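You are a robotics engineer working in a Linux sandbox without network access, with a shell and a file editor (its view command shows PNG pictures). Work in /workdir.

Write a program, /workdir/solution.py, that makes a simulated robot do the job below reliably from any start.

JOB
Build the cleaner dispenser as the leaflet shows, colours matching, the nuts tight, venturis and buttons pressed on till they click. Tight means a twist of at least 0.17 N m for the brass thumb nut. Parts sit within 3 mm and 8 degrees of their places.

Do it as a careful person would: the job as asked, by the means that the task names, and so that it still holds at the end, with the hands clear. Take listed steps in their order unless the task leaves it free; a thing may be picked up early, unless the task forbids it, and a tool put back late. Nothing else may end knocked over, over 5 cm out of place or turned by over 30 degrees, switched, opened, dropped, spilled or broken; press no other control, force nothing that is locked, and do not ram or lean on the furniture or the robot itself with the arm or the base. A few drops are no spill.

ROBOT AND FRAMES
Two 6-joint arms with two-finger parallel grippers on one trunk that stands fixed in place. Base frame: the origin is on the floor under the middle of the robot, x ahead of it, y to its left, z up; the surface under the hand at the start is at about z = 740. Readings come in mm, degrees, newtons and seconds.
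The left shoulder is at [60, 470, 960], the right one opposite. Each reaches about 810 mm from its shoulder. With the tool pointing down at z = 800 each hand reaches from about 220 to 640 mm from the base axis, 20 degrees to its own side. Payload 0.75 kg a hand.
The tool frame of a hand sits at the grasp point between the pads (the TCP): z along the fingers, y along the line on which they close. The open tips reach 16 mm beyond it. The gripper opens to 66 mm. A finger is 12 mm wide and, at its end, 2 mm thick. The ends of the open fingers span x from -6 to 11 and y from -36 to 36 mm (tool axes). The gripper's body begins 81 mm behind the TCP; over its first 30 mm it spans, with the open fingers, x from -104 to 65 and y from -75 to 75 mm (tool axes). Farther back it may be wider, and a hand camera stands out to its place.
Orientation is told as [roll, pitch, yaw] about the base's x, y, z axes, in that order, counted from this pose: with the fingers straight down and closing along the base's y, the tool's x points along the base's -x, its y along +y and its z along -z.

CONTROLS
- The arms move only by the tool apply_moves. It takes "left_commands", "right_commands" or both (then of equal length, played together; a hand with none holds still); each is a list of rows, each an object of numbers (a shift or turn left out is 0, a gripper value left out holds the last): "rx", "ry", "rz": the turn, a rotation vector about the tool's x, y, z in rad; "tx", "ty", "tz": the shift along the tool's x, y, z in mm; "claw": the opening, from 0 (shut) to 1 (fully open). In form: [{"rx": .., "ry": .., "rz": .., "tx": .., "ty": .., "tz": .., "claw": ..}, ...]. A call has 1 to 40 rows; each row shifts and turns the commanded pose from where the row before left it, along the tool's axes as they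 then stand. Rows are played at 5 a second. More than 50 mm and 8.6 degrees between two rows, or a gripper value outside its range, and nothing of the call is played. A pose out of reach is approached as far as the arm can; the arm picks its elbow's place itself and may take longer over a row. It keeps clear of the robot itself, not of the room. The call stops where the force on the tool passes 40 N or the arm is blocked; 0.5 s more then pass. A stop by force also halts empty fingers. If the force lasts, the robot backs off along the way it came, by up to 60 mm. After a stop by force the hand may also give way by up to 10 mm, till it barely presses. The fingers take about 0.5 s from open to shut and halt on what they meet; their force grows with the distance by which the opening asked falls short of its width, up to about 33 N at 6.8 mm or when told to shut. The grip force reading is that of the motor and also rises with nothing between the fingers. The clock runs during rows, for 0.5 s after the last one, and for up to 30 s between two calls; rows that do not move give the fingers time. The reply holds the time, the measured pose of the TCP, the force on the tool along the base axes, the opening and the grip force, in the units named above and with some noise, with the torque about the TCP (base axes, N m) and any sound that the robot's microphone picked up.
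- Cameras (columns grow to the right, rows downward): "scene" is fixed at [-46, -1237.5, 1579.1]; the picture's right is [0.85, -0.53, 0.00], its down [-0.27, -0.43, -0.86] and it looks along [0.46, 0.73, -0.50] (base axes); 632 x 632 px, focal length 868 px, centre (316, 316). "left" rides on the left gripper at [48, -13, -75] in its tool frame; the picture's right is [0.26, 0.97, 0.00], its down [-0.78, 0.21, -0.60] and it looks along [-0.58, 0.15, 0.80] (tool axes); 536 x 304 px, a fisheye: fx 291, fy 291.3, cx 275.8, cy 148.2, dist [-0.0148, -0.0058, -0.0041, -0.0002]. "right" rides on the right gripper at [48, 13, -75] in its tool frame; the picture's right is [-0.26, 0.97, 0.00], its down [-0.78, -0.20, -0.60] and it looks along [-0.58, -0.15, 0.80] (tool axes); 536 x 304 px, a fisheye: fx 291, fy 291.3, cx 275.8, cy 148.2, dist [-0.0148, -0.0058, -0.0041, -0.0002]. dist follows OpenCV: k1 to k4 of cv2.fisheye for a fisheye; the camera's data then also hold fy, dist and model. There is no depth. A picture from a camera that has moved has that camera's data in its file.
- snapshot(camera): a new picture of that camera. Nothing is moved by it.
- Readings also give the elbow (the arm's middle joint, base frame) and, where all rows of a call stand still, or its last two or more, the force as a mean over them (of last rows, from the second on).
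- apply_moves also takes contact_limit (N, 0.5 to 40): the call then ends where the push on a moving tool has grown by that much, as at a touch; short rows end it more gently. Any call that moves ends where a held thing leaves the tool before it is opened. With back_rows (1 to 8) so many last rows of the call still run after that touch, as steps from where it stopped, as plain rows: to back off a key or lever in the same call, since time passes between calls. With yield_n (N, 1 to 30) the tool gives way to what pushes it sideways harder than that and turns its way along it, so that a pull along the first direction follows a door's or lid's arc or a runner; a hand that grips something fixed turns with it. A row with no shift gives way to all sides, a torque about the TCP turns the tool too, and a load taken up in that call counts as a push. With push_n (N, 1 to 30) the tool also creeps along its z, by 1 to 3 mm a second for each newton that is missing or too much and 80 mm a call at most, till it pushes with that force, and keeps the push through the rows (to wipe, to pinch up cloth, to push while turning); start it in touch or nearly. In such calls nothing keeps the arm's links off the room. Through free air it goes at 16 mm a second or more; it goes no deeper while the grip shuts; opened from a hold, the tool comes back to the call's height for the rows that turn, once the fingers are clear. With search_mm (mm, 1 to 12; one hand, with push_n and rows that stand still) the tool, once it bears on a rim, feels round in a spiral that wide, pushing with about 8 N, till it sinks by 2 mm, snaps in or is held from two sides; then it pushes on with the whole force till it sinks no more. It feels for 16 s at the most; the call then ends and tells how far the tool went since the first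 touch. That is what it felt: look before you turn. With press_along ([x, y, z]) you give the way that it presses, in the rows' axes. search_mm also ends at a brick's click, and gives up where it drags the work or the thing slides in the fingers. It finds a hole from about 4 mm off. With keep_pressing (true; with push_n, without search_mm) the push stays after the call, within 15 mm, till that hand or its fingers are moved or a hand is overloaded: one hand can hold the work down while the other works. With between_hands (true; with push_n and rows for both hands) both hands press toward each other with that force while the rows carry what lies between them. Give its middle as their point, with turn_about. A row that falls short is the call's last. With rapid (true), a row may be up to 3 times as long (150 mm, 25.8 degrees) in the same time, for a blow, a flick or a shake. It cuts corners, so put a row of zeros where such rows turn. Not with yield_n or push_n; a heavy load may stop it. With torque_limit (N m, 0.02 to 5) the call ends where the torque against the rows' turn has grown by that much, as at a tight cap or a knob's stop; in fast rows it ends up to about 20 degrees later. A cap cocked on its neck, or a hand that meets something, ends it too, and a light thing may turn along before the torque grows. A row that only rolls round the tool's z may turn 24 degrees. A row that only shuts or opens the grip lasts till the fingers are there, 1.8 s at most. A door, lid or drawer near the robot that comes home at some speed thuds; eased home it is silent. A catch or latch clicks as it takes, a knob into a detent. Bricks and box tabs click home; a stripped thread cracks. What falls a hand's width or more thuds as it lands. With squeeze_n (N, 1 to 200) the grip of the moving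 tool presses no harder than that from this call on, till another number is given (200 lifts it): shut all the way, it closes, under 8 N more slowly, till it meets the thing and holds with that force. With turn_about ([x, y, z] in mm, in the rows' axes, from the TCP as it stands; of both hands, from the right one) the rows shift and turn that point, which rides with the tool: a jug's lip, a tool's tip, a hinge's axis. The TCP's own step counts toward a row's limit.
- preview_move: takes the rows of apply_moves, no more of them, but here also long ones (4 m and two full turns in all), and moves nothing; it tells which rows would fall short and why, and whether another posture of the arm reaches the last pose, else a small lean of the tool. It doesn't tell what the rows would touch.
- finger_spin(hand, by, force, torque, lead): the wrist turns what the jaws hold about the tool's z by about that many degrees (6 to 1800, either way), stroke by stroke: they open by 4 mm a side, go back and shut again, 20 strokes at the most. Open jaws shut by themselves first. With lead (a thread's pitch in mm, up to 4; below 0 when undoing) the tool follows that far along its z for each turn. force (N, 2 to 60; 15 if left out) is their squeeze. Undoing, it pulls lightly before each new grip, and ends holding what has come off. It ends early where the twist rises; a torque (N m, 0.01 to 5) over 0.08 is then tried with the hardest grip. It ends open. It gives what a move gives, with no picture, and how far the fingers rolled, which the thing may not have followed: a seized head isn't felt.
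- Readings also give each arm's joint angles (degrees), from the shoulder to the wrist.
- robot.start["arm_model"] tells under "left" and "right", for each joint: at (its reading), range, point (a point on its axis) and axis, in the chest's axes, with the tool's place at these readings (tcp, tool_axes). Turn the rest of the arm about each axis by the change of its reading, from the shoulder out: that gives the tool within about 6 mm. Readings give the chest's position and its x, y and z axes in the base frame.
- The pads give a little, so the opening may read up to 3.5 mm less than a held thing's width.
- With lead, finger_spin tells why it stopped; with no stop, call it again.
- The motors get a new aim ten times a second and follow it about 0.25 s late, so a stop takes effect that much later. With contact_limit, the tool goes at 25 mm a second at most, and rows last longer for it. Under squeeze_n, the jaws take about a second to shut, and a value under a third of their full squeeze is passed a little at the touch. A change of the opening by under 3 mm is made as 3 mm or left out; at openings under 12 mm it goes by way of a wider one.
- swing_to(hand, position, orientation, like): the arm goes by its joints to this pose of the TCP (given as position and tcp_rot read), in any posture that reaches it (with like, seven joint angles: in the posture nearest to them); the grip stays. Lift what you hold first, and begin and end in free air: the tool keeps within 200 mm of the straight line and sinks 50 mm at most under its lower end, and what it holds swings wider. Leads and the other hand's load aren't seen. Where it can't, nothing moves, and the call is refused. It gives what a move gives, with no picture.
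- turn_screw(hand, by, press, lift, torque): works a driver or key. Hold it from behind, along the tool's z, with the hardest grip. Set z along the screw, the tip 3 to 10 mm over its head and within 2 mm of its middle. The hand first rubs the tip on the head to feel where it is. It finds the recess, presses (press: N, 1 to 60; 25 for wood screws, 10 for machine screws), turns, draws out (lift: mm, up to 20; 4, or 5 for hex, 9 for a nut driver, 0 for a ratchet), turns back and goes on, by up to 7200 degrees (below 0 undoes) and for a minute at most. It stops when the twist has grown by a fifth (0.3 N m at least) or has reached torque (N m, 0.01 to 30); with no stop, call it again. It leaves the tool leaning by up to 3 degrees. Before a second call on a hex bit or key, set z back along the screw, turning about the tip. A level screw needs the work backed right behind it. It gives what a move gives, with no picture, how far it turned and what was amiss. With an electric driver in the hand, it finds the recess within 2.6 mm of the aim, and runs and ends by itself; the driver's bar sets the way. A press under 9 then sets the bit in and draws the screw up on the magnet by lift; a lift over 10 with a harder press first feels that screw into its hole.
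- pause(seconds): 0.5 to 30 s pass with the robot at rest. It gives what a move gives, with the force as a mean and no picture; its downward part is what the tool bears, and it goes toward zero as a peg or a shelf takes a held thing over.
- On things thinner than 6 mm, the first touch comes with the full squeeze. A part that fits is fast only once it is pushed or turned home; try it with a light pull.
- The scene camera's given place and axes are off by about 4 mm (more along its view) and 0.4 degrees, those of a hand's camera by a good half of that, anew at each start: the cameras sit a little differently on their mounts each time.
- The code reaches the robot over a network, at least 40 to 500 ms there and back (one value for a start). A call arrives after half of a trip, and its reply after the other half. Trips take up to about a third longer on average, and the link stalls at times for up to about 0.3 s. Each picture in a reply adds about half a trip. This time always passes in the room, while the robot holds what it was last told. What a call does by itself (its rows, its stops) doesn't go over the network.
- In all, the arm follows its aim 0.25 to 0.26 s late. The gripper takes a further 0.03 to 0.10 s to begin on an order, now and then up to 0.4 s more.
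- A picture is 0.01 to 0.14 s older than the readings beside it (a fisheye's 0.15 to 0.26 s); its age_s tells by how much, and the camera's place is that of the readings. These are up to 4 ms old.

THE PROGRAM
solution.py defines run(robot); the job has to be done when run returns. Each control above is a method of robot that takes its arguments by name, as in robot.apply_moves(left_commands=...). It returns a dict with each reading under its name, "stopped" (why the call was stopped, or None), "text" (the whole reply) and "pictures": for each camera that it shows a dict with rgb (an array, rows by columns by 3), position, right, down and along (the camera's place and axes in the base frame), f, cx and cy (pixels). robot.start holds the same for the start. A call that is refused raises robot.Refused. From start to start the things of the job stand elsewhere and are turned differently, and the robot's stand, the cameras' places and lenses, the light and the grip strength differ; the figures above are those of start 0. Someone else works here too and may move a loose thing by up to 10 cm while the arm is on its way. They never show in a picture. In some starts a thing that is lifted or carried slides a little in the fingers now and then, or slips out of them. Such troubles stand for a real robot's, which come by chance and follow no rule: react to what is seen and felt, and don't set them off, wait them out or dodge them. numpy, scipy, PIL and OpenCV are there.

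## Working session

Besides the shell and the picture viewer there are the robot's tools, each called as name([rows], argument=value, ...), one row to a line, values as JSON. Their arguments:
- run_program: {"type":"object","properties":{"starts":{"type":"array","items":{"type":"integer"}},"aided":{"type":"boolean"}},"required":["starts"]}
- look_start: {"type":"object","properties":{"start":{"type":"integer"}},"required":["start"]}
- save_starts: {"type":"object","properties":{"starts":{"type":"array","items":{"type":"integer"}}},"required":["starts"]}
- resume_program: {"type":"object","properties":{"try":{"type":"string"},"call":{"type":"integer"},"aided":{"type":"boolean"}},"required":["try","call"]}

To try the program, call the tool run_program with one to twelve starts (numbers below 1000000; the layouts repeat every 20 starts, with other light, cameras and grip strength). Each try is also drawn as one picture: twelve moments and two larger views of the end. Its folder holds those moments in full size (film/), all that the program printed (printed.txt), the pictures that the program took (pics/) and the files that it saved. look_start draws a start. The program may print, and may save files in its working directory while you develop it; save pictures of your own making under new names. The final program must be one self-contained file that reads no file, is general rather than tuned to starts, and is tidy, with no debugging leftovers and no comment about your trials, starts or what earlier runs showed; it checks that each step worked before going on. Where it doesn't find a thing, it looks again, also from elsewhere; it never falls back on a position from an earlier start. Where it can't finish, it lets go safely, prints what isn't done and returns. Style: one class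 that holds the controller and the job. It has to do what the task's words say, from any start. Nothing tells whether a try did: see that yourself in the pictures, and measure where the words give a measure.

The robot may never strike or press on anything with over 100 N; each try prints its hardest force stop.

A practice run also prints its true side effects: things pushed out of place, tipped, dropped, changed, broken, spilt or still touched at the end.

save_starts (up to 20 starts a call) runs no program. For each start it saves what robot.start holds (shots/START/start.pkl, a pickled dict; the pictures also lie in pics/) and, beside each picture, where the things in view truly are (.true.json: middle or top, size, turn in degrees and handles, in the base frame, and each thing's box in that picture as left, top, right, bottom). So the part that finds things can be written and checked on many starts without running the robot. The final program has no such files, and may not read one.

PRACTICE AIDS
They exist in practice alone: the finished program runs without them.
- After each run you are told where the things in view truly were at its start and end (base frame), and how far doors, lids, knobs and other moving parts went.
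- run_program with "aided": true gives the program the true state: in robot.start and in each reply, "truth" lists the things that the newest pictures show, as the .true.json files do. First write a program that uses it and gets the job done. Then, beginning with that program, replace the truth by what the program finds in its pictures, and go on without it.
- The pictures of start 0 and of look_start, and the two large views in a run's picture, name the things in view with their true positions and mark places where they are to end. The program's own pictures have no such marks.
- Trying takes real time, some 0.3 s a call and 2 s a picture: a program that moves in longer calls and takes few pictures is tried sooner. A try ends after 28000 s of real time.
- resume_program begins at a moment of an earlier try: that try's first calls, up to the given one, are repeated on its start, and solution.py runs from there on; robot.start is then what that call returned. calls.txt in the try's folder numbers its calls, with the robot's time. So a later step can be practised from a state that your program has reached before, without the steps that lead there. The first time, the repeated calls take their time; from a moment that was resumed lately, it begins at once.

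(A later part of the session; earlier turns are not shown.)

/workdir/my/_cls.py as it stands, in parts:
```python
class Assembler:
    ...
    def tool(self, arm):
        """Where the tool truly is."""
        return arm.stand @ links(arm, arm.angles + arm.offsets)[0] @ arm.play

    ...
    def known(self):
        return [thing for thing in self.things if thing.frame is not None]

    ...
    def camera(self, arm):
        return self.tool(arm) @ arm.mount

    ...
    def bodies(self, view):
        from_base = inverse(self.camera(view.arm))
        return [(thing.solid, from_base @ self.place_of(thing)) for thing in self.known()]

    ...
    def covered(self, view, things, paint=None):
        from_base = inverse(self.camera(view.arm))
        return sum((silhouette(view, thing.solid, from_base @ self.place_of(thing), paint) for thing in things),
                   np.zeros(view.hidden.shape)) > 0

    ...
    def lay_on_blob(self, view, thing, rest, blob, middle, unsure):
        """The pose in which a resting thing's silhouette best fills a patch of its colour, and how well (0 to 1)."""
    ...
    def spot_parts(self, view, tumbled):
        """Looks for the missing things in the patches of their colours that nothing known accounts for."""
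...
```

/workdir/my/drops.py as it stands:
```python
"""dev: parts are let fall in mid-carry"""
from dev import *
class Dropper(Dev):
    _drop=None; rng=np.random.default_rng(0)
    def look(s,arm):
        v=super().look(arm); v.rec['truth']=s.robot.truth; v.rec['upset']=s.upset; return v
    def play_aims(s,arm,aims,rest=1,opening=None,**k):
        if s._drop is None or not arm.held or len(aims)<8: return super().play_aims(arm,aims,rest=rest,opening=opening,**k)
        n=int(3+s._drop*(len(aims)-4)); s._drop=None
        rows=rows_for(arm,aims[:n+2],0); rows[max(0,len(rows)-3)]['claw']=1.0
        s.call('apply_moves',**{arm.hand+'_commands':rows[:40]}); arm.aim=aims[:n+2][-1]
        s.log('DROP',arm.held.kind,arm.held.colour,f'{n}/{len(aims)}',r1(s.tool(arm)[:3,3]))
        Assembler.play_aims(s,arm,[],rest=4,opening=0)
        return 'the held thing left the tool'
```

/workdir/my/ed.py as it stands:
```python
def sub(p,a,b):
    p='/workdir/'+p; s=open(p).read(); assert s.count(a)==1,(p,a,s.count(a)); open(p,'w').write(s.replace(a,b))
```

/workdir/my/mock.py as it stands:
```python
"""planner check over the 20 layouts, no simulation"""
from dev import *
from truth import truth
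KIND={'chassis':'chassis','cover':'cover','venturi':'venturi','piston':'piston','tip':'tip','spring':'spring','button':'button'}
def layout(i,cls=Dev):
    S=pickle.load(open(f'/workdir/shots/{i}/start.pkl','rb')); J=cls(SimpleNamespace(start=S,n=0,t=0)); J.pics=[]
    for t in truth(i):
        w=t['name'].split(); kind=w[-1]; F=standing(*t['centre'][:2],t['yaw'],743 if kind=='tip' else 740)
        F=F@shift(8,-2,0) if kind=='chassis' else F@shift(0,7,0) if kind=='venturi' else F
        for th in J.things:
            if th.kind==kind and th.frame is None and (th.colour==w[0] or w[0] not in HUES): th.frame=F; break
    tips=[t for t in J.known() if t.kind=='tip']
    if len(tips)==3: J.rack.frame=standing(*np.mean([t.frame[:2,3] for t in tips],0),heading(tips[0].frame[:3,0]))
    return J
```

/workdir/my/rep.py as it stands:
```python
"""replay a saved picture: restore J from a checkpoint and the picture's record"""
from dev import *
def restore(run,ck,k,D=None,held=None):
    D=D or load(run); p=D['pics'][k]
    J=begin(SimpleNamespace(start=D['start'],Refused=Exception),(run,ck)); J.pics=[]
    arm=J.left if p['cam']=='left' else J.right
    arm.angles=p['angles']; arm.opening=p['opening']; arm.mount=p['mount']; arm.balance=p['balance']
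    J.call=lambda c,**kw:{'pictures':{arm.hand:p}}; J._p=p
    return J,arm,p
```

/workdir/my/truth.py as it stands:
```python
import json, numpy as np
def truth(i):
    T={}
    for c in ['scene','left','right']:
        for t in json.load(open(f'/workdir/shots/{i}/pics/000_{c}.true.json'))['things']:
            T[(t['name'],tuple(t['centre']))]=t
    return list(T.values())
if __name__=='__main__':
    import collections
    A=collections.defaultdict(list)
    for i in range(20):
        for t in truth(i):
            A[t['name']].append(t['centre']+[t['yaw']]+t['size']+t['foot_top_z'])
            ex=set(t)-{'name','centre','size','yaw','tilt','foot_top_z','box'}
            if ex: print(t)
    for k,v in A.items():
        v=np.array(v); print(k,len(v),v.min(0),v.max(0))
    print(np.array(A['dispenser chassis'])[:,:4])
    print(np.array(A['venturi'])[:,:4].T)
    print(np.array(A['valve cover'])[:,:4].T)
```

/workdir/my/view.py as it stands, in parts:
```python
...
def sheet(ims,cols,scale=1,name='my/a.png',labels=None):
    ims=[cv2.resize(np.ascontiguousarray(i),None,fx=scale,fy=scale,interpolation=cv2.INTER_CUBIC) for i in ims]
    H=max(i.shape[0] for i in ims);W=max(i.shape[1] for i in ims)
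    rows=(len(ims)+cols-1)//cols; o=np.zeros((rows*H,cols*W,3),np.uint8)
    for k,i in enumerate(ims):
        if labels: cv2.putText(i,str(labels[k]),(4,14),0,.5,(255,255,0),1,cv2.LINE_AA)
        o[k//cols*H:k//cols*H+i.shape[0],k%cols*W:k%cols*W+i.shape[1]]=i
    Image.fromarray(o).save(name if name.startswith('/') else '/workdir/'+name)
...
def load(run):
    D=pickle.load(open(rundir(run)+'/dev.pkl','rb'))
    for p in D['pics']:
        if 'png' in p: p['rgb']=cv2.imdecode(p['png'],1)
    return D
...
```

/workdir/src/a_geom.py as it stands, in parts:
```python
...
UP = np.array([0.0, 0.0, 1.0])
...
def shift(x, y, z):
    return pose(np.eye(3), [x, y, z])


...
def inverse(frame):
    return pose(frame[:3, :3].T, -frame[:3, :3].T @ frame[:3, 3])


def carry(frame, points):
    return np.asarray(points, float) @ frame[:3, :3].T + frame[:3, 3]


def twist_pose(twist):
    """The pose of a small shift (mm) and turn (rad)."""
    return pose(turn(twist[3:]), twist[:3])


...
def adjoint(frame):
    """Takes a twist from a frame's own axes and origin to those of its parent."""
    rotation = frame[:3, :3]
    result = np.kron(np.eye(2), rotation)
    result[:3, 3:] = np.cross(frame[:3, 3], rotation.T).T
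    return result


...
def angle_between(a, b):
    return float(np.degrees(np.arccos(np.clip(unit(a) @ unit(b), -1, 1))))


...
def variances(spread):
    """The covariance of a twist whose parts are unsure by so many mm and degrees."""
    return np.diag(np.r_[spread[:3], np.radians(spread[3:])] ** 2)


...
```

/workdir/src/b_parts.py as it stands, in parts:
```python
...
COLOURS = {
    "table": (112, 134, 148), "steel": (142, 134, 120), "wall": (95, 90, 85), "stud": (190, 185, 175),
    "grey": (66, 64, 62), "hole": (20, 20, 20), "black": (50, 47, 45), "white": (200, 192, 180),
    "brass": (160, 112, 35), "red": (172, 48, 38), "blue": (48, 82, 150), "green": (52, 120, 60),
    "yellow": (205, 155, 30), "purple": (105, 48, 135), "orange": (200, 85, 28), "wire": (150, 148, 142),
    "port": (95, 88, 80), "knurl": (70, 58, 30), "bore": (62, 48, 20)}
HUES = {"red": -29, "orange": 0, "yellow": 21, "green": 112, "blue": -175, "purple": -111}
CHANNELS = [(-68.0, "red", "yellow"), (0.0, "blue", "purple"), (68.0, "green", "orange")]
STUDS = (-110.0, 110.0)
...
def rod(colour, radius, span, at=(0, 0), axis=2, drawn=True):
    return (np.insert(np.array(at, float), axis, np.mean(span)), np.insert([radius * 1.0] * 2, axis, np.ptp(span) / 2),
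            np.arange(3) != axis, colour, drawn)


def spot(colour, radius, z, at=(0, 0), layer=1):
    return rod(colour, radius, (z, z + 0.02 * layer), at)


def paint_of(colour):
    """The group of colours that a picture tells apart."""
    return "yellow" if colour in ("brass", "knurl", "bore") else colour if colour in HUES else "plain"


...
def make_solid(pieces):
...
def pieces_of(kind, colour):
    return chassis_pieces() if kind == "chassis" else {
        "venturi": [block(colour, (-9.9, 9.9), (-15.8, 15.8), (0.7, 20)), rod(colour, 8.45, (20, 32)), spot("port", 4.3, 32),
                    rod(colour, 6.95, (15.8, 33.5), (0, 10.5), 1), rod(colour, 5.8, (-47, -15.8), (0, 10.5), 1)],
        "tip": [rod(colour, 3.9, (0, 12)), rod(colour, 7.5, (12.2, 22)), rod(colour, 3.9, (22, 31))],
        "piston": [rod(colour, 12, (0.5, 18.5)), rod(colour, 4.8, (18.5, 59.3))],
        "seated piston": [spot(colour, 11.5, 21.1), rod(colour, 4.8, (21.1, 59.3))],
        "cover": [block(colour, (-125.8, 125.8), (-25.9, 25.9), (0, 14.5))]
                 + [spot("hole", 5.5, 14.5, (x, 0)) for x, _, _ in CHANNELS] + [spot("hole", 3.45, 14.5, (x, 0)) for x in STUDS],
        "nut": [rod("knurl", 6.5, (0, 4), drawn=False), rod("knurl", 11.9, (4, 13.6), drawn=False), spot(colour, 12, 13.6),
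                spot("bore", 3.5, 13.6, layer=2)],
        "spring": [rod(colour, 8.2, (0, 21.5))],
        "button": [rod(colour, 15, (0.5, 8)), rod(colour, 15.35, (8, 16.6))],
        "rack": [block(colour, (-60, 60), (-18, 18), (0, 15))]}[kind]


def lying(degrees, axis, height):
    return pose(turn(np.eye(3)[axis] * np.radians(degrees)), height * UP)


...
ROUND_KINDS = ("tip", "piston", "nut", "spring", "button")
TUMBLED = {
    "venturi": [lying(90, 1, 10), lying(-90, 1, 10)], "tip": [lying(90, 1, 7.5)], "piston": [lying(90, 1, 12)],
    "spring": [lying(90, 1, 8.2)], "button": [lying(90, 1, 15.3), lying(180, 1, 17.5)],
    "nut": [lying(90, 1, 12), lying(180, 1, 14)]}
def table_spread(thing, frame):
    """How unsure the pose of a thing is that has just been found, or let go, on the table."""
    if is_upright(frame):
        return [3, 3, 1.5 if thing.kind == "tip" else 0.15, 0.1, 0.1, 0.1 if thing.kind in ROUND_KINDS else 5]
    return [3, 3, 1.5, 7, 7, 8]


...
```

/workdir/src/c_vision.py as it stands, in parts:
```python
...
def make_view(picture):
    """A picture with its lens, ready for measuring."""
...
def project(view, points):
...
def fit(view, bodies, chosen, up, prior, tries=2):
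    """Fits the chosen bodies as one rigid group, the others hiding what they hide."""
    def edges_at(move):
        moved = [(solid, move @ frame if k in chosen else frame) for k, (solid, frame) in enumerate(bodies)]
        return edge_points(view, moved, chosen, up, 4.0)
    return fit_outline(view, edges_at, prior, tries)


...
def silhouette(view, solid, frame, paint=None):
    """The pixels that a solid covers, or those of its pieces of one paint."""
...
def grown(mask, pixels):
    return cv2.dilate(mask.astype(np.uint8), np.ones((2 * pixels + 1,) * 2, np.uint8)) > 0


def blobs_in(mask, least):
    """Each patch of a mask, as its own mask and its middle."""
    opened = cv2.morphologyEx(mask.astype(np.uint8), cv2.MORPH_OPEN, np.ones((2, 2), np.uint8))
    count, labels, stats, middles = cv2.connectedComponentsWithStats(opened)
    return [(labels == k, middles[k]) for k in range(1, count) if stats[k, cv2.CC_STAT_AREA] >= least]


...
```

```bash
cd /workdir/my; cat v.py; cat > t59.py <<'E'
"""tumbled spotting on run 053"""
from rep import *
from drops import Dropper
import __main__; __main__.Dropper=Dropper
def setup(run,k,D):
    J,arm,p=restore(run,'draw_chassis_near',k,D); J.verbose=0; J.robot.t=0
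    arm.play=np.eye(4); arm.play=inverse(J.tool(arm))@p['C']@inverse(arm.mount)
    for t in J.things[3:]: t.frame=None; t.holder=None
    for kind,c,F in p['things']:
        for t in J.things[:3]:
            if t.kind==kind: t.frame=F
    J.log=lambda *a:None
    return J,arm,p
if __name__=='__main__':
  for run in sys.argv[1:]:
    D=load(run)
    for k,p in enumerate(D['pics']):
        w=p.get('why')
        if not isinstance(w,dict): continue
        J,arm,p=setup(run,k,D); v=J.look(arm); t0=time.time(); J.spot_parts(v,True)
        c=np.array(w['centre'],float)
        near=[(np.linalg.norm(carry(t.frame,t.solid.middle)-c),t) for t in J.known()[3:]]
        d,t=min(near,key=lambda x:x[0],default=(99,None))
        ok=d<25 and t.kind in w['name']
        tilt=round(angle_between(t.frame[:3,2],UP)) if d<25 else None
        good=ok and abs(tilt-w['tilt'])<15 and d<5
        if not good or '-v' in sys.argv: print(run,k,w['name'],w['centre'],w['tilt'],'->',(t.kind,t.colour,round(d,1),tilt) if d<25 else None,'OK' if good else 'BAD',round(time.time()-t0,1),flush=True)
E
(python3 t59.py 53.102 53.104 > o1.txt 2>&1 &) ; python3 t59.py 53.105 53.117 > o2.txt 2>&1; sleep 20; cat o1.txt o2.txt
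```

```text
import os; os.environ['OMP_NUM_THREADS']='1'; os.environ['OPENBLAS_NUM_THREADS']='1'
import glob,pickle,sys,time,json
for _f in sorted(glob.glob('/workdir/src/[a-d]_*.py')): exec(compile(open(_f).read(),_f,'exec'))
_cls=''.join(open(_f).read() for _f in sorted(glob.glob('/workdir/src/[e-y]_*.py')))
open('/workdir/my/_cls.py','w').write(_cls) if not os.path.exists('/workdir/my/_cls.py') or open('/workdir/my/_cls.py').read()!=_cls else None
exec(compile(_cls,'/workdir/my/_cls.py','exec'))
from view import sheet
np.set_printoptions(precision=2,suppress=True,linewidth=200)
from view import rundir,load
def draw(p,view,r,s=2,crop=None):
    im=cv2.resize(np.ascontiguousarray(p['rgb']),None,fx=s,fy=s,interpolation=cv2.INTER_CUBIC)
    for rr in (r if isinstance(r,list) else [r]):
        if rr is None: continue
        for u,t in zip(rr.edges.pixel,rr.trust):
            c=np.round((u+.5)*s-.5).astype(int); cv2.circle(im,tuple(map(int,c)),1,(0,255,0) if t>.5 else (255,0,255),-1)
    return im
53.102 65 venturi [385.0, 241.0, 750.0] 90 -> ('venturi', 'white', np.float64(12.2), 0) BAD 0.7
53.102 66 venturi [385.0, 241.0, 750.0] 90 -> ('venturi', 'white', np.float64(11.9), 0) BAD 0.7
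53.102 67 venturi [385.0, 241.0, 750.0] 90 -> ('venturi', 'white', np.float64(11.3), 0) BAD 0.4
53.102 68 venturi [421.0, 204.0, 756.0] 0 -> ('venturi', 'white', np.float64(5.1), 0) BAD 0.9
53.102 69 venturi [421.0, 204.0, 756.0] 0 -> ('venturi', 'white', np.float64(5.0), 0) BAD 0.9
53.102 70 venturi [421.0, 204.0, 756.0] 0 -> ('venturi', 'white', np.float64(5.0), 0) BAD 0.5
53.102 71 purple metering tip [582.0, 195.0, 748.0] 90 -> ('tip', 'purple', np.float64(7.2), 88) BAD 0.4
53.102 72 purple metering tip [582.0, 195.0, 748.0] 90 -> ('tip', 'purple', np.float64(6.6), 92) BAD 0.4
53.102 73 purple metering tip [582.0, 195.0, 748.0] 90 -> None BAD 0.2
53.102 74 green piston [536.0, 181.0, 770.0] 0 -> ('piston', 'green', np.float64(6.6), 0) BAD 0.4
53.102 75 green piston [536.0, 181.0, 770.0] 0 -> ('piston', 'green', np.float64(5.7), 0) BAD 0.5
53.102 76 green piston [536.0, 181.0, 770.0] 0 -> ('piston', 'green', np.float64(6.8), 0) BAD 0.1
53.102 80 yellow metering tip [566.0, 100.0, 748.0] 90 -> ('tip', 'yellow', np.float64(6.1), 90) BAD 0.6
53.102 81 yellow metering tip [566.0, 100.0, 748.0] 90 -> ('tip', 'yellow', np.float64(5.3), 86) BAD 0.3
53.102 82 yellow metering tip [566.0, 100.0, 748.0] 90 -> ('tip', 'yellow', np.float64(6.9), 89) BAD 0.4
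53.102 83 blue piston [474.0, 80.0, 750.0] 100 -> ('piston', 'blue', np.float64(5.4), 98) BAD 0.5
53.102 85 blue piston [474.0, 80.0, 750.0] 100 -> ('piston', 'blue', np.float64(6.3), 100) BAD 0.8
53.102 86 red piston [670.0, 74.0, 752.0] 90 -> ('piston', 'red', np.float64(7.6), 88) BAD 0.2
53.102 87 red piston [670.0, 74.0, 752.0] 90 -> ('piston', 'red', np.float64(7.3), 88) BAD 0.3
53.102 88 red piston [670.0, 74.0, 752.0] 90 -> ('piston', 'red', np.float64(9.7), 91) BAD 0.5
53.102 89 orange metering tip [306.0, -15.0, 760.0] 127 -> None BAD 0.8
53.102 90 orange metering tip [306.0, -15.0, 760.0] 127 -> None BAD 0.5
53.102 91 orange metering tip [306.0, -15.0, 760.0] 127 -> None BAD 0.7
53.102 92 return spring [329.0, -187.0, 748.0] 90 -> ('spring', 'wire', np.float64(8.2), 94) BAD 0.5
53.102 93 return spring [329.0, -187.0, 748.0] 90 -> ('spring', 'wire', np.float64(12.2), 92) BAD 0.3
53.102 94 return spring [329.0, -187.0, 748.0] 90 -> ('spring', 'wire', np.float64(8.5), 89) BAD 0.2
53.102 95 return spring [539.0, -191.0, 751.0] 0 -> None BAD 0.4
53.102 96 return spring [539.0, -191.0, 751.0] 0 -> None BAD 0.2
53.102 97 return spring [539.0, -191.0, 751.0] 0 -> None BAD 0.1
53.102 98 return spring [570.0, -206.0, 748.0] 90 -> ('spring', 'wire', np.float64(8.1), 92) BAD 0.2
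53.102 99 return spring [570.0, -206.0, 748.0] 90 -> ('spring', 'wire', np.float64(12.9), 92) BAD 0.2
53.102 100 return spring [570.0, -206.0, 748.0] 90 -> ('spring', 'wire', np.float64(9.4), 92) BAD 0.1
53.102 101 blue push button [599.0, -231.0, 749.0] 0 -> None BAD 0.2
53.102 102 blue push button [599.0, -231.0, 749.0] 0 -> None BAD 0.1
53.102 103 blue push button [599.0, -231.0, 749.0] 0 -> None BAD 0.2
53.102 104 red push button [526.0, -405.0, 749.0] 0 -> ('button', 'red', np.float64(8.8), 0) BAD 0.2
53.102 105 red push button [526.0, -405.0, 749.0] 0 -> ('button', 'red', np.float64(9.7), 0) BAD 0.2
53.102 106 red push button [526.0, -405.0, 749.0] 0 -> ('button', 'red', np.float64(9.4), 0) BAD 0.2
53.104 68 venturi [409.0, 332.0, 750.0] 90 -> ('venturi', 'white', np.float64(8.3), 0) BAD 0.5
53.104 70 venturi [409.0, 332.0, 750.0] 90 -> ('venturi', 'white', np.float64(8.2), 0) BAD 0.3
53.104 71 purple metering tip [599.0, 274.0, 748.0] 90 -> ('tip', 'purple', np.float64(5.6), 87) BAD 0.2
53.104 72 purple metering tip [599.0, 274.0, 748.0] 90 -> ('tip', 'purple', np.float64(8.4), 92) BAD 0.2
53.104 73 purple metering tip [599.0, 274.0, 748.0] 90 -> ('tip', 'purple', np.float64(10.6), 91) BAD 0.1
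53.104 75 green piston [623.0, 222.0, 770.0] 0 -> ('piston', 'green', np.float64(6.0), 0) BAD 0.2
53.104 76 green piston [623.0, 222.0, 770.0] 0 -> ('piston', 'green', np.float64(6.5), 0) BAD 0.4
53.104 79 venturi [457.0, 204.0, 756.0] 0 -> ('venturi', 'white', np.float64(5.0), 0) BAD 0.6
53.104 80 red piston [565.0, 193.0, 750.0] 100 -> ('piston', 'red', np.float64(5.7), 99) BAD 0.6
53.104 81 red piston [565.0, 193.0, 750.0] 100 -> ('piston', 'red', np.float64(7.4), 99) BAD 0.5
53.104 82 red piston [565.0, 193.0, 750.0] 100 -> ('piston', 'red', np.float64(6.9), 97) BAD 0.4
53.104 83 blue piston [485.0, 110.0, 750.0] 100 -> ('piston', 'blue', np.float64(5.7), 98) BAD 0.4
53.104 84 blue piston [485.0, 110.0, 750.0] 100 -> ('piston', 'blue', np.float64(6.7), 100) BAD 0.4
53.104 85 blue piston [485.0, 110.0, 750.0] 100 -> ('piston', 'blue', np.float64(7.4), 101) BAD 0.6
53.104 86 venturi [279.0, 78.0, 764.0] 0 -> None BAD 0.6
53.104 87 venturi [279.0, 78.0, 764.0] 0 -> None BAD 0.4
53.104 88 venturi [279.0, 78.0, 764.0] 0 -> None BAD 0.4
53.104 89 yellow metering tip [438.0, 71.0, 748.0] 90 -> ('tip', 'yellow', np.float64(8.0), 81) BAD 0.5
53.104 90 yellow metering tip [438.0, 71.0, 748.0] 90 -> ('tip', 'yellow', np.float64(7.6), 89) BAD 0.6
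53.104 91 yellow metering tip [438.0, 71.0, 748.0] 90 -> ('tip', 'yellow', np.float64(8.7), 88) BAD 0.4
53.104 92 orange metering tip [419.0, 17.0, 748.0] 90 -> ('tip', 'orange', np.float64(5.9), 90) BAD 0.6
53.104 93 orange metering tip [419.0, 17.0, 748.0] 90 -> ('tip', 'orange', np.float64(6.7), 89) BAD 0.5
53.104 94 orange metering tip [419.0, 17.0, 748.0] 90 -> ('tip', 'orange', np.float64(8.5), 87) BAD 0.2
53.104 95 red push button [359.0, -25.0, 778.0] 47 -> None BAD 1.0
53.104 96 red push button [359.0, -25.0, 778.0] 47 -> None BAD 0.8
53.104 97 red push button [359.0, -25.0, 778.0] 47 -> None BAD 0.7
53.104 98 return spring [395.0, -182.0, 748.0] 90 -> ('spring', 'wire', np.float64(6.5), 90) BAD 0.4
53.104 99 return spring [395.0, -182.0, 748.0] 90 -> ('spring', 'wire', np.float64(9.6), 94) BAD 0.4
53.104 100 return spring [395.0, -182.0, 748.0] 90 -> ('spring', 'wire', np.float64(5.3), 0) BAD 0.7
53.104 101 return spring [360.0, -231.0, 748.0] 90 -> ('spring', 'wire', np.float64(5.1), 89) BAD 0.6
53.104 102 return spring [360.0, -231.0, 748.0] 90 -> ('spring', 'wire', np.float64(7.5), 94) BAD 0.5
53.104 103 return spring [360.0, -231.0, 748.0] 90 -> ('spring', 'wire', np.float64(8.7), 89) BAD 0.5
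53.104 104 blue push button [574.0, -247.0, 749.0] 0 -> ('button', 'blue', np.float64(5.5), 0) BAD 0.2
53.104 105 blue push button [574.0, -247.0, 749.0] 0 -> ('button', 'blue', np.float64(6.9), 0) BAD 0.2
53.104 106 blue push button [574.0, -247.0, 749.0] 0 -> ('button', 'blue', np.float64(6.2), 0) BAD 0.2
53.104 107 return spring [436.0, -281.0, 748.0] 90 -> ('spring', 'wire', np.float64(8.7), 88) BAD 0.5
53.104 108 return spring [436.0, -281.0, 748.0] 90 -> ('spring', 'wire', np.float64(11.3), 92) BAD 0.7
53.104 109 return spring [436.0, -281.0, 748.0] 90 -> ('spring', 'wire', np.float64(8.6), 91) BAD 0.4
53.105 70 purple metering tip [691.0, 329.0, 758.0] 0 -> ('tip', 'purple', np.float64(10.4), 0) BAD 0.1
53.105 71 purple metering tip [691.0, 329.0, 758.0] 0 -> ('tip', 'purple', np.float64(10.6), 0) BAD 0.1
53.105 72 purple metering tip [691.0, 329.0, 758.0] 0 -> ('tip', 'purple', np.float64(10.4), 0) BAD 0.1
53.105 73 orange metering tip [687.0, 290.0, 758.0] 0 -> ('tip', 'orange', np.float64(10.4), 0) BAD 0.1
53.105 74 orange metering tip [687.0, 290.0, 758.0] 0 -> ('tip', 'orange', np.float64(9.7), 0) BAD 0.1
53.105 75 orange metering tip [687.0, 290.0, 758.0] 0 -> ('tip', 'orange', np.float64(9.9), 0) BAD 0.1
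53.105 76 venturi [403.0, 254.0, 750.0] 90 -> ('venturi', 'white', np.float64(15.4), 0) BAD 0.6
53.105 77 venturi [403.0, 254.0, 750.0] 90 -> ('venturi', 'white', np.float64(16.5), 0) BAD 0.3
53.105 78 venturi [403.0, 254.0, 750.0] 90 -> ('venturi', 'white', np.float64(16.5), 0) BAD 0.1
53.105 79 yellow metering tip [680.0, 233.0, 761.0] 91 -> ('tip', 'yellow', np.float64(24.5), 91) BAD 0.2
53.105 80 yellow metering tip [680.0, 233.0, 761.0] 91 -> None BAD 0.2
53.105 81 yellow metering tip [680.0, 233.0, 761.0] 91 -> None BAD 0.3
53.105 82 red piston [495.0, 111.0, 752.0] 90 -> ('piston', 'red', np.float64(9.0), 88) BAD 0.3
53.105 83 red piston [495.0, 111.0, 752.0] 90 -> ('piston', 'red', np.float64(11.2), 88) BAD 0.3
53.105 84 red piston [495.0, 111.0, 752.0] 90 -> ('piston', 'red', np.float64(9.7), 90) BAD 1.2
53.105 85 venturi [334.0, 76.0, 791.0] 59 -> None BAD 0.7
53.105 86 venturi [334.0, 76.0, 791.0] 59 -> None BAD 0.6
53.105 87 venturi [334.0, 76.0, 791.0] 59 -> None BAD 0.8
53.105 88 blue piston [462.0, 53.0, 750.0] 100 -> ('piston', 'blue', np.float64(9.2), 98) BAD 0.7
53.105 89 blue piston [462.0, 53.0, 750.0] 100 -> ('piston', 'blue', np.float64(10.5), 99) BAD 0.6
53.105 90 blue piston [462.0, 53.0, 750.0] 100 -> ('piston', 'blue', np.float64(10.7), 99) BAD 1.1
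53.105 91 venturi [344.0, 14.0, 781.0] 12 -> None BAD 0.7
53.105 92 venturi [344.0, 14.0, 781.0] 12 -> None BAD 0.8
53.105 93 venturi [344.0, 14.0, 781.0] 12 -> None BAD 1.0
53.105 94 return spring [434.0, -51.0, 748.0] 90 -> ('spring', 'wire', np.float64(8.4), 84) BAD 0.8
53.105 95 return spring [434.0, -51.0, 748.0] 90 -> ('spring', 'wire', np.float64(10.8), 93) BAD 0.7
53.105 96 return spring [434.0, -51.0, 748.0] 90 -> ('spring', 'wire', np.float64(7.8), 92) BAD 0.6
53.105 97 green piston [412.0, -83.0, 752.0] 90 -> ('piston', 'green', np.float64(7.9), 90) BAD 0.8
53.105 98 green piston [412.0, -83.0, 752.0] 90 -> ('piston', 'green', np.float64(9.8), 90) BAD 0.9
53.105 99 green piston [412.0, -83.0, 752.0] 90 -> ('piston', 'green', np.float64(9.3), 85) BAD 0.6
53.105 100 return spring [392.0, -113.0, 748.0] 90 -> ('spring', 'wire', np.float64(7.8), 0) BAD 0.9
53.105 101 return spring [392.0, -113.0, 748.0] 90 -> ('spring', 'wire', np.float64(12.8), 85) BAD 1.1
53.105 102 return spring [392.0, -113.0, 748.0] 90 -> None BAD 0.6
53.105 103 return spring [352.0, -182.0, 751.0] 0 -> ('spring', 'wire', np.float64(7.8), 0) BAD 0.6
53.105 104 return spring [352.0, -182.0, 751.0] 0 -> ('spring', 'wire', np.float64(9.5), 0) BAD 0.5
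53.105 105 return spring [352.0, -182.0, 751.0] 0 -> ('spring', 'wire', np.float64(9.3), 0) BAD 0.3
53.105 106 red push button [508.0, -203.0, 749.0] 180 -> ('button', 'red', np.float64(7.6), 0) BAD 0.5
53.105 107 red push button [508.0, -203.0, 749.0] 180 -> ('button', 'red', np.float64(8.9), 0) BAD 0.6
53.105 108 red push button [508.0, -203.0, 749.0] 180 -> ('button', 'red', np.float64(8.8), 0) BAD 0.3
53.105 109 blue push button [406.0, -281.0, 749.0] 0 -> ('button', 'blue', np.float64(6.1), 0) BAD 0.4
53.105 110 blue push button [406.0, -281.0, 749.0] 0 -> ('button', 'blue', np.float64(7.2), 0) BAD 0.4
53.105 111 blue push button [406.0, -281.0, 749.0] 0 -> ('button', 'blue', np.float64(6.3), 0) BAD 0.3
53.117 63 blue piston [462.0, 292.0, 770.0] 0 -> ('piston', 'blue', np.float64(7.2), 0) BAD 0.6
53.117 64 blue piston [462.0, 292.0, 770.0] 0 -> ('piston', 'blue', np.float64(9.6), 0) BAD 0.5
53.117 65 blue piston [462.0, 292.0, 770.0] 0 -> ('piston', 'blue', np.float64(8.7), 0) BAD 0.3
53.117 66 red piston [554.0, 266.0, 752.0] 90 -> ('piston', 'red', np.float64(8.2), 90) BAD 0.5
53.117 67 red piston [554.0, 266.0, 752.0] 90 -> ('piston', 'red', np.float64(10.5), 88) BAD 0.4
53.117 68 red piston [554.0, 266.0, 752.0] 90 -> ('piston', 'red', np.float64(10.9), 87) BAD 0.3
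53.117 69 venturi [431.0, 255.0, 750.0] 90 -> ('venturi', 'white', np.float64(9.9), 0) BAD 0.4
53.117 70 venturi [431.0, 255.0, 750.0] 90 -> ('venturi', 'white', np.float64(10.5), 0) BAD 0.5
53.117 71 venturi [431.0, 255.0, 750.0] 90 -> ('venturi', 'white', np.float64(10.8), 0) BAD 0.7
53.117 72 yellow metering tip [713.0, 215.0, 748.0] 90 -> ('tip', 'yellow', np.float64(8.4), 90) BAD 0.2
53.117 73 yellow metering tip [713.0, 215.0, 748.0] 90 -> ('tip', 'yellow', np.float64(10.0), 86) BAD 0.2
53.117 74 yellow metering tip [713.0, 215.0, 748.0] 90 -> ('tip', 'yellow', np.float64(9.1), 89) BAD 0.2
53.117 75 purple metering tip [523.0, 170.0, 748.0] 90 -> ('tip', 'purple', np.float64(7.2), 95) BAD 0.3
53.117 76 purple metering tip [523.0, 170.0, 748.0] 90 -> ('tip', 'purple', np.float64(8.5), 89) BAD 0.3
53.117 77 purple metering tip [523.0, 170.0, 748.0] 90 -> ('tip', 'purple', np.float64(8.7), 89) BAD 0.3
53.117 78 venturi [394.0, 145.0, 756.0] 0 -> ('venturi', 'white', np.float64(6.0), 0) BAD 0.9
53.117 79 venturi [394.0, 145.0, 756.0] 0 -> ('venturi', 'white', np.float64(7.4), 0) BAD 0.8
53.117 80 venturi [394.0, 145.0, 756.0] 0 -> ('venturi', 'white', np.float64(7.3), 0) BAD 0.4
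53.117 81 venturi [418.0, 48.0, 750.0] 90 -> ('venturi', 'white', np.float64(8.9), 0) BAD 1.3
53.117 82 venturi [418.0, 48.0, 750.0] 90 -> None BAD 0.7
53.117 83 venturi [418.0, 48.0, 750.0] 90 -> ('venturi', 'white', np.float64(5.4), 90) BAD 0.7
53.117 84 orange metering tip [467.0, 43.0, 748.0] 90 -> ('tip', 'orange', np.float64(7.5), 79) BAD 0.9
53.117 85 orange metering tip [467.0, 43.0, 748.0] 90 -> ('tip', 'orange', np.float64(6.2), 84) BAD 0.7
53.117 86 orange metering tip [467.0, 43.0, 748.0] 90 -> ('tip', 'orange', np.float64(10.1), 89) BAD 1.1
53.117 88 green piston [495.0, -50.0, 752.0] 90 -> ('piston', 'green', np.float64(6.2), 89) BAD 0.3
53.117 89 green piston [495.0, -50.0, 752.0] 90 -> ('piston', 'green', np.float64(5.9), 92) BAD 0.6
53.117 90 return spring [359.0, -63.0, 759.0] 180 -> None BAD 1.0
53.117 91 return spring [359.0, -63.0, 759.0] 180 -> None BAD 1.0
53.117 92 return spring [359.0, -63.0, 759.0] 180 -> None BAD 0.6
53.117 93 brass thumb nut [476.0, -66.0, 753.0] 90 -> None BAD 0.3
53.117 94 brass thumb nut [476.0, -66.0, 753.0] 90 -> None BAD 0.3
53.117 95 brass thumb nut [476.0, -66.0, 753.0] 90 -> None BAD 0.8
53.117 96 blue push button [390.0, -76.0, 756.0] 90 -> ('button', 'blue', np.float64(5.3), 93) BAD 1.2
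53.117 97 blue push button [390.0, -76.0, 756.0] 90 -> ('button', 'blue', np.float64(18.3), 0) BAD 0.8
53.117 98 blue push button [390.0, -76.0, 756.0] 90 -> ('button', 'blue', np.float64(5.7), 88) BAD 0.8
53.117 102 return spring [390.0, -166.0, 748.0] 90 -> ('spring', 'wire', np.float64(7.9), 89) BAD 0.5
53.117 103 return spring [390.0, -166.0, 748.0] 90 -> ('spring', 'wire', np.float64(5.4), 90) BAD 0.6
53.117 104 return spring [390.0, -166.0, 748.0] 90 -> None BAD 0.2
53.117 105 green push button [357.0, -230.0, 749.0] 0 -> ('button', 'green', np.float64(5.2), 0) BAD 0.5
53.117 106 green push button [357.0, -230.0, 749.0] 0 -> ('button', 'green', np.float64(5.8), 0) BAD 0.6
53.117 107 green push button [357.0, -230.0, 749.0] 0 -> ('button', 'green', np.float64(5.1), 0) BAD 0.2
53.117 108 return spring [400.0, -261.0, 748.0] 90 -> ('spring', 'wire', np.float64(6.8), 98) BAD 0.2
53.117 109 return spring [400.0, -261.0, 748.0] 90 -> ('spring', 'wire', np.float64(9.0), 94) BAD 0.1
53.117 110 return spring [400.0, -261.0, 748.0] 90 -> ('spring', 'wire', np.float64(7.6), 92) BAD 0.6
```

```bash
cd /workdir/my; cat > t60.py <<'E'
from t59 import *
ims=[];lab=[]
for run,ks in eval(sys.argv[1]):
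    D=load(run)
    for k in ks:
        p=D['pics'][k]; v=make_view(p); w=p['why']; u=project(v,carry(inverse(p['C']),w['centre'])); x,y=np.clip(np.round(u).astype(int),[50,50],[486,254])
        ims.append(p['rgb'][y-50:y+50,x-50:x+50]); lab.append(f'{run[3:]}/{k}')
sheet(ims,6,2,labels=lab)
E
python3 t60.py "[('53.102',[65,66,67,95,96,101]),('53.117',[93,94,95,90,91,97]),('53.105',[106,107,108,109,110,111])]"
```

```text
(no output)
```

View /workdir/my/a.png

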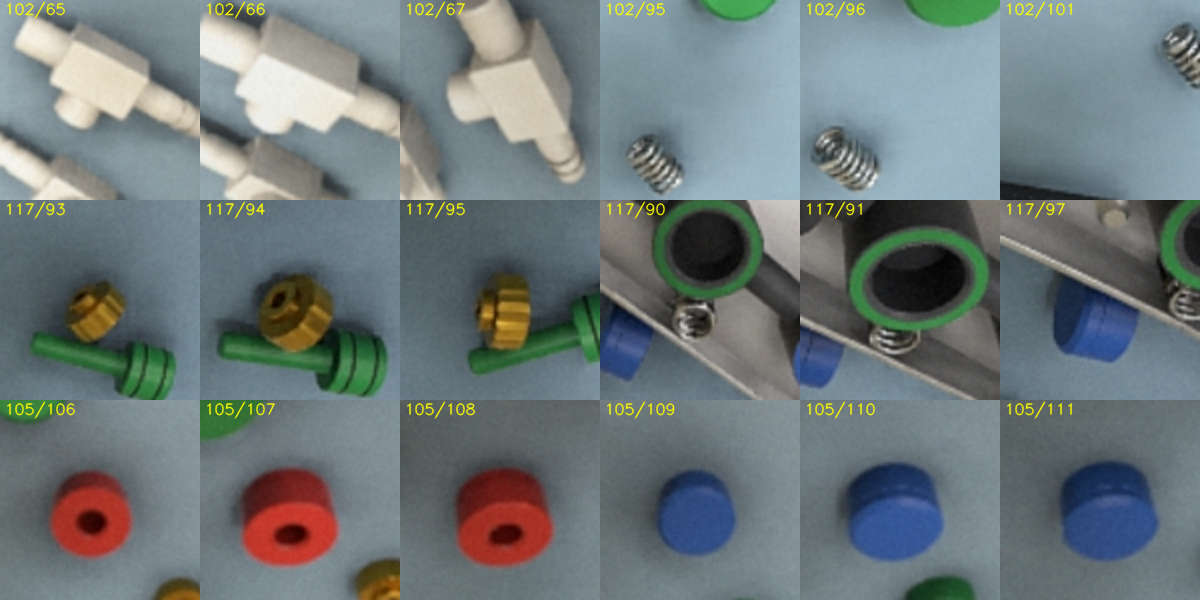

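```bash
cd /workdir; python3 - <<'E'
import sys; sys.path.insert(0,'my')
from ed import sub
sub('src/b_parts.py',"""        "spring": [rod(colour, 8.2, (0, 21.5))],
        "button": [rod(colour, 15, (0.5, 8)), rod(colour, 15.35, (8, 16.6))],""","""        "tumbled nut": [rod(colour, 6.3, (0, 4)), rod(colour, 11.7, (4, 13.6)), spot("bore", 3.3, -0.02), spot("bore", 3.3, 13.6)],
        "spring": [rod(colour, 8.2, (0, 21.5))],
        "button": [rod(colour, 15, (0.5, 8)), rod(colour, 15.35, (8, 16.6)), spot("hole", 5, 0.48)],""")
sub('src/b_parts.py','"piston": [lying(90, 1, 12)],','"piston": [lying(90, 1, 12), lying(100, 1, 15.2)],')
E
cd my; cat > t61.py <<'E'
"""scores of the rest hypotheses"""
from t59 import *
import copy
out=[]
for run in sys.argv[1:]:
    D=load(run)
    for k,p in enumerate(D['pics']):
        if 'why' not in p: continue
        ws=[p['why']] if isinstance(p['why'],dict) else p['truth']
        J,arm,p=setup(run,k,D); v=J.look(arm)
        for w in ws:
            th=[t for t in J.things[3:] if t.kind in w['name'] and (t.colour in w['name'] or t.colour in('white','wire'))]
            c=np.array(w['centre'],float)
            if not th or c[2]>771 or (c[2]>758.5 and th[0].kind!='piston'): continue
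            if not any(np.linalg.norm(np.array(t['centre'])-c)<4 for t in p['truth']+[w]*('nut' in w['name'])): continue
            th=th[0]; colour=th.colour; paint=paint_of(colour); known=J.known()
            taken = v.hidden | grown(J.covered(v, known, paint), 3)
            unsure = taken | J.covered(v, known) | sum(v.paints[name] for name in [*HUES, colour]).astype(bool)
            u=project(v,carry(inverse(p['C']),c)); bl=blobs_in(v.paints[colour]&~taken,40)
            if not bl: continue
            blob,mid=min(bl,key=lambda b:np.linalg.norm(b[1]-u))
            if np.linalg.norm(mid-u)>22: continue
            brink = grown(np.pad(v.hidden[1:-1, 1:-1], 1, constant_values=True), 2)
            if th.kind in ROUND_KINDS and (blob&brink).any(): continue
            hs=[]
            for rest in [shift(0,0,3*(th.kind=='tip'))]+TUMBLED[th.kind]:
                t=copy.copy(th)
                if t.kind=='nut' and rest[2,2]<.9: t.solid=make_solid(pieces_of('tumbled nut','brass'))
                F,ov=J.lay_on_blob(v,t,rest,blob,mid,unsure)
                if F is None: continue
                seen=inverse(J.camera(arm))@F; lever=adjoint(inverse(J.camera(arm))@shift(*carry(F,t.solid.middle)))
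                r=fit(v,[(t.solid,seen)]+J.bodies(v),[0],J.camera(arm)[2,:3],lever@variances(table_spread(t,F))@lever.T)
                if r is None: continue
                G=J.camera(arm)@twist_pose(r.twist)@seen
                mask=silhouette(v,t.solid,inverse(J.camera(arm))@G); shown=(mask>0)&(blob|~unsure)
                hs.append(dict(tilt=round(angle_between(rest[:3,2],UP)),ov=ov,q=r.quality,sup=r.support,ov2=(shown&blob).sum()/(shown|blob).sum(),F=G))
            out.append(dict(run=run,k=k,kind=th.kind,w=w,close=isinstance(p['why'],dict),hs=hs,dist=np.linalg.norm(c-p['C'][:3,3])))
pickle.dump(out,open(f'hyp_{sys.argv[1]}.pkl','wb'))
E
(python3 t61.py 53.102 53.104 > o1.txt 2>&1 &) ; python3 t61.py 53.105 53.117 > o2.txt 2>&1; sleep 15; cat o1.txt o2.txt
cat > t62.py <<'E'
import pickle,glob,numpy as np,collections,sys
O=sum((pickle.load(open(f,'rb')) for f in glob.glob('hyp_*.pkl')),[])
def ev(name,score,show=False):
    R=collections.defaultdict(lambda:[0,0,0])
    for o in O:
        hs=[h for h in o['hs'] if h['ov']>.55]; key=(o['kind'],0 if o['w']['tilt']<20 else 180 if o['w']['tilt']>160 else 90)
        if not hs: R[key][2]+=1; continue
        b=max(hs,key=score); ok=abs(b['tilt']-o['w']['tilt'])<20 or (o['kind']=='spring' and abs(b['tilt']-o['w']['tilt'])>160)
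        if b['q']<.5: R[key][2]+=1; continue
        R[key][0 if ok else 1]+=1
        if show and not ok: print(o['run'],o['k'],key,round(o['dist']),[(h['tilt'],round(h['ov'],2),round(h['ov2'],2),round(h['q'],2),round(h['sup'])) for h in o['hs']])
    print(name,' '.join(f"{k[0][:3]}{k[1]}:{v[0]}/{v[1]}/{v[2]}" for k,v in sorted(R.items())))
if __name__=='__main__':
    ev('old',lambda h:h['q']*h['ov']*(1.15 if h['tilt']==0 else 1))
    ev('noprior',lambda h:h['q']*h['ov'])
    ev('sup',lambda h:h['q']*h['ov']*h['sup']**.5)
    ev('ov2',lambda h:h['q']*h['ov2']**2*h['sup']**.5,True)
E
python3 t62.py | cut -c1-220 | tail -40
```

```text
old but0:26/2/1 but90:6/0/1 but180:0/5/1 nut90:2/0/1 pis0:21/0/11 pis90:60/0/26 spr0:5/0/1 spr90:47/4/7 tip0:11/0/8 tip90:57/0/12 ven0:32/0/13 ven90:44/0/19
noprior but0:26/2/1 but90:6/0/1 but180:0/5/1 nut90:2/0/1 pis0:21/0/11 pis90:60/0/26 spr0:4/1/1 spr90:50/1/7 tip0:11/0/8 tip90:57/0/12 ven0:30/2/13 ven90:44/0/19
sup but0:26/2/1 but90:6/0/1 but180:0/5/1 nut90:2/0/1 pis0:21/0/11 pis90:60/0/26 spr0:4/1/1 spr90:50/1/7 tip0:11/0/8 tip90:57/0/12 ven0:31/1/13 ven90:44/0/19
53.102 51 ('venturi', 0) 350 [(0, np.float64(0.62), np.float64(0.92), 0.71, 31), (90, np.float64(0.65), np.float64(0.93), 0.74, 32), (90, np.float64(0.62), np.float64(0.88), 0.54, 21)]
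53.104 64 ('button', 0) 435 [(90, np.float64(0.82), np.float64(0.79), 0.62, 17)]
53.105 49 ('spring', 90) 386 [(0, np.float64(0.72), np.float64(0.72), 0.68, 13), (90, np.float64(0.82), np.float64(0.66), 0.72, 14)]
53.105 59 ('button', 180) 345 [(0, np.float64(0.94), np.float64(0.89), 0.85, 32), (90, np.float64(0.91), np.float64(0.87), 0.76, 24), (180, np.float64(0.93), np.float64(0.87), 0.7, 31)]
53.105 63 ('button', 180) 362 [(0, np.float64(0.94), np.float64(0.86), 0.82, 30), (90, np.float64(0.89), np.float64(0.84), 0.54, 22), (180, np.float64(0.94), np.float64(0.88), 0.67, 28)]
53.105 68 ('spring', 90) 245 [(0, np.float64(0.75), np.float64(0.68), 0.64, 20), (90, np.float64(0.72), np.float64(0.65), 0.63, 19)]
53.105 69 ('spring', 0) 336 [(0, np.float64(0.95), np.float64(0.91), 0.86, 18), (90, np.float64(0.97), np.float64(0.94), 0.86, 18)]
53.105 106 ('button', 180) 231 [(0, np.float64(0.97), np.float64(0.92), 0.83, 41), (90, np.float64(0.91), np.float64(0.88), 0.52, 32), (180, np.float64(0.96), np.float64(0.92), 0.67, 40)]
53.105 107 ('button', 180) 189 [(0, np.float64(0.98), np.float64(0.93), 0.84, 53), (90, np.float64(0.91), np.float64(0.9), 0.46, 33), (180, np.float64(0.96), np.float64(0.93), 0.69, 52)]
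53.105 108 ('button', 180) 188 [(0, np.float64(0.98), np.float64(0.95), 0.86, 54), (90, np.float64(0.91), np.float64(0.91), 0.56, 34), (180, np.float64(0.97), np.float64(0.95), 0.71, 54)]
53.117 49 ('button', 0) 420 [(90, np.float64(0.85), np.float64(0.82), 0.58, 18), (180, np.float64(0.91), np.float64(0.87), 0.67, 24)]
ov2 but0:26/2/1 but90:6/0/1 but180:0/5/1 nut90:2/0/1 pis0:21/0/11 pis90:60/0/26 spr0:4/1/1 spr90:49/2/7 tip0:11/0/8 tip90:57/0/12 ven0:31/1/13 ven90:44/0/19
```

```bash
cd /workdir; python3 - <<'E'
import sys; sys.path.insert(0,'my')
from ed import sub
sub('src/b_parts.py','"piston": [lying(90, 1, 12), lying(100, 1, 15.2)],','"piston": [lying(90, 1, 12)],')
sub('src/b_parts.py','spot("hole", 5, 0.48)','spot("dark " + colour, 5, 0.48)')
sub('src/b_parts.py','''CHANNELS = [''','''COLOURS.update({"dark " + name: np.multiply(COLOURS[name], 0.35) for name in HUES})
CHANNELS = [''')
sub('src/b_parts.py','''    return "yellow" if colour in ("brass", "knurl", "bore") else colour if colour in HUES else "plain"''','''    hue = colour.split()[-1]
    return "yellow" if hue in ("brass", "knurl", "bore") else hue if hue in HUES else "plain"''')
E
cd my; (python3 t61.py 53.102 53.104 > o1.txt 2>&1 &) ; python3 t61.py 53.105 53.117 > o2.txt 2>&1; sleep 15; cat o1.txt o2.txt;  python3 t62.py | sed 's/np.float64//g' | cut -c1-220 | tail -20
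```

```text
old but0:26/2/1 but90:6/0/1 but180:0/5/1 nut90:2/0/1 pis0:21/0/11 pis90:60/0/26 spr0:5/0/1 spr90:47/4/7 tip0:11/0/8 tip90:57/0/12 ven0:32/0/13 ven90:44/0/19
noprior but0:26/2/1 but90:6/0/1 but180:1/4/1 nut90:2/0/1 pis0:21/0/11 pis90:60/0/26 spr0:4/1/1 spr90:50/1/7 tip0:11/0/8 tip90:57/0/12 ven0:30/2/13 ven90:44/0/19
sup but0:26/2/1 but90:6/0/1 but180:5/0/1 nut90:2/0/1 pis0:21/0/11 pis90:60/0/26 spr0:4/1/1 spr90:50/1/7 tip0:11/0/8 tip90:57/0/12 ven0:31/1/13 ven90:44/0/19
53.102 51 ('venturi', 0) 350 [(0, (0.62), (0.92), 0.71, 31), (90, (0.65), (0.93), 0.74, 32), (90, (0.62), (0.88), 0.54, 21)]
53.104 64 ('button', 0) 435 [(90, (0.82), (0.79), 0.62, 17)]
53.105 49 ('spring', 90) 386 [(0, (0.72), (0.72), 0.68, 13), (90, (0.82), (0.66), 0.72, 14)]
53.105 59 ('button', 180) 345 [(0, (0.94), (0.89), 0.85, 32), (90, (0.91), (0.87), 0.76, 24), (180, (0.93), (0.87), 0.82, 37)]
53.105 68 ('spring', 90) 245 [(0, (0.75), (0.68), 0.64, 20), (90, (0.72), (0.65), 0.63, 19)]
53.105 69 ('spring', 0) 336 [(0, (0.95), (0.91), 0.86, 18), (90, (0.97), (0.94), 0.86, 18)]
53.105 107 ('button', 180) 189 [(0, (0.98), (0.93), 0.84, 53), (90, (0.91), (0.89), 0.44, 31), (180, (0.96), (0.92), 0.8, 60)]
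53.117 49 ('button', 0) 420 [(90, (0.85), (0.82), 0.58, 18), (180, (0.91), (0.87), 0.67, 24)]
ov2 but0:26/2/1 but90:6/0/1 but180:3/2/1 nut90:2/0/1 pis0:21/0/11 pis90:60/0/26 spr0:4/1/1 spr90:49/2/7 tip0:11/0/8 tip90:57/0/12 ven0:31/1/13 ven90:44/0/19
```

```bash
cd /workdir; cat my/t54.py; grep -n "make_solid\|pieces_of\|spot_parts\|TUMBLED" src/*.py my/dev.py my/mock.py my/drops.py | cut -c1-170
```

```text
from rep import *
import re
for run in sys.argv[1:]:
    D=load(run); L=open((glob.glob(rundir(run)+'/log.txt')+[rundir(run)+'/printed.txt'])[0]).read(); end=int(re.search(r'CK get_ready pic (\d+)',L)[1])
    J=begin(SimpleNamespace(start=D['start'],Refused=Exception),(run,'get_ready')); old={id(t):t.frame for t in J.things}; J.verbose=0
    first=[int(x) for x in re.findall(r'surveyed to pic (\d+)',L)]
    for t in J.things[1:]: t.frame=None
    def adopt(view,kind,paint,frame,J=J):
        b=len(J.known()); Dev.adopt(J,view,kind,paint,frame)
        if len(J.known())>b and min(np.linalg.norm(frame[:2,3]-old[id(o)][:2,3]) for o in J.things if o.kind==kind and old[id(o)] is not None)>15: print('   phantom',J._k,kind,r1(frame[:2,3]))
    J.adopt=adopt
    def lose(t,J=J):
        C=inverse(J.camera(J.pics[-1]['cam']=='left' and J.left or J.right)); print('   lose',J._k,t.kind,t.colour,r1(t.frame[:2,3]),r1(project(make_view(J._p),carry(C@t.frame,t.solid.middle)))); Dev.lose(J,t)
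    J.lose=lose
    cal=[int(x) for x in re.findall(r'see (\d+) chassis',L)]; t0=time.time(); n=0
    for k in range(end):
        if k in cal: continue
        p=D['pics'][k]; arm=J.left if p['cam']=='left' else J.right
        J.note_angles(arm,p['angles']); arm.opening=p['opening']; J.call=lambda c,**kw:{'pictures':{arm.hand:p}}; J._p=p
        J._k=k; J.review(J.look(arm),*[t for t in J.known() if t.holder is None]); n+=1
    bad=[(t.kind,t.colour,None if t.frame is None else r1(t.frame[:2,3])) for t in J.things if t.frame is None or min(np.linalg.norm(t.frame[:2,3]-old[id(o)][:2,3]) for o in J.things if o.kind==t.kind and old[id(o)] is not None)>5]
    print(run,n,'pics',round(time.time()-t0),'s',bad,flush=True)
src/b_parts.py:48:def make_solid(pieces):
src/b_parts.py:78:def pieces_of(kind, colour):
src/b_parts.py:103:    things = [SimpleNamespace(kind=kind, colour=colour, solid=make_solid(pieces_of(kind, colour)), holder=None, frame=None,
src/b_parts.py:111:TUMBLED = {
src/f_sense.py:209:    def spot_parts(self, view, tumbled):
src/f_sense.py:223:                                for _, _, thing in guesses for rest in TUMBLED.get(thing.kind, [])]
src/f_sense.py:266:        self.spot_parts(view, self.upset)
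src/j_fit.py:100:        thing.solid = make_solid(pieces_of("seated piston" if thing.kind == "piston" else thing.kind, thing.colour))
src/j_fit.py:109:        thing.solid = make_solid(pieces_of(thing.kind, thing.colour))
my/dev.py:110:        for t in J.things: t.solid=make_solid(pieces_of('seated piston' if t.kind=='piston' and (t.fitted or getattr(t,'seated',0)) else t.kind,t.colour)); 
```

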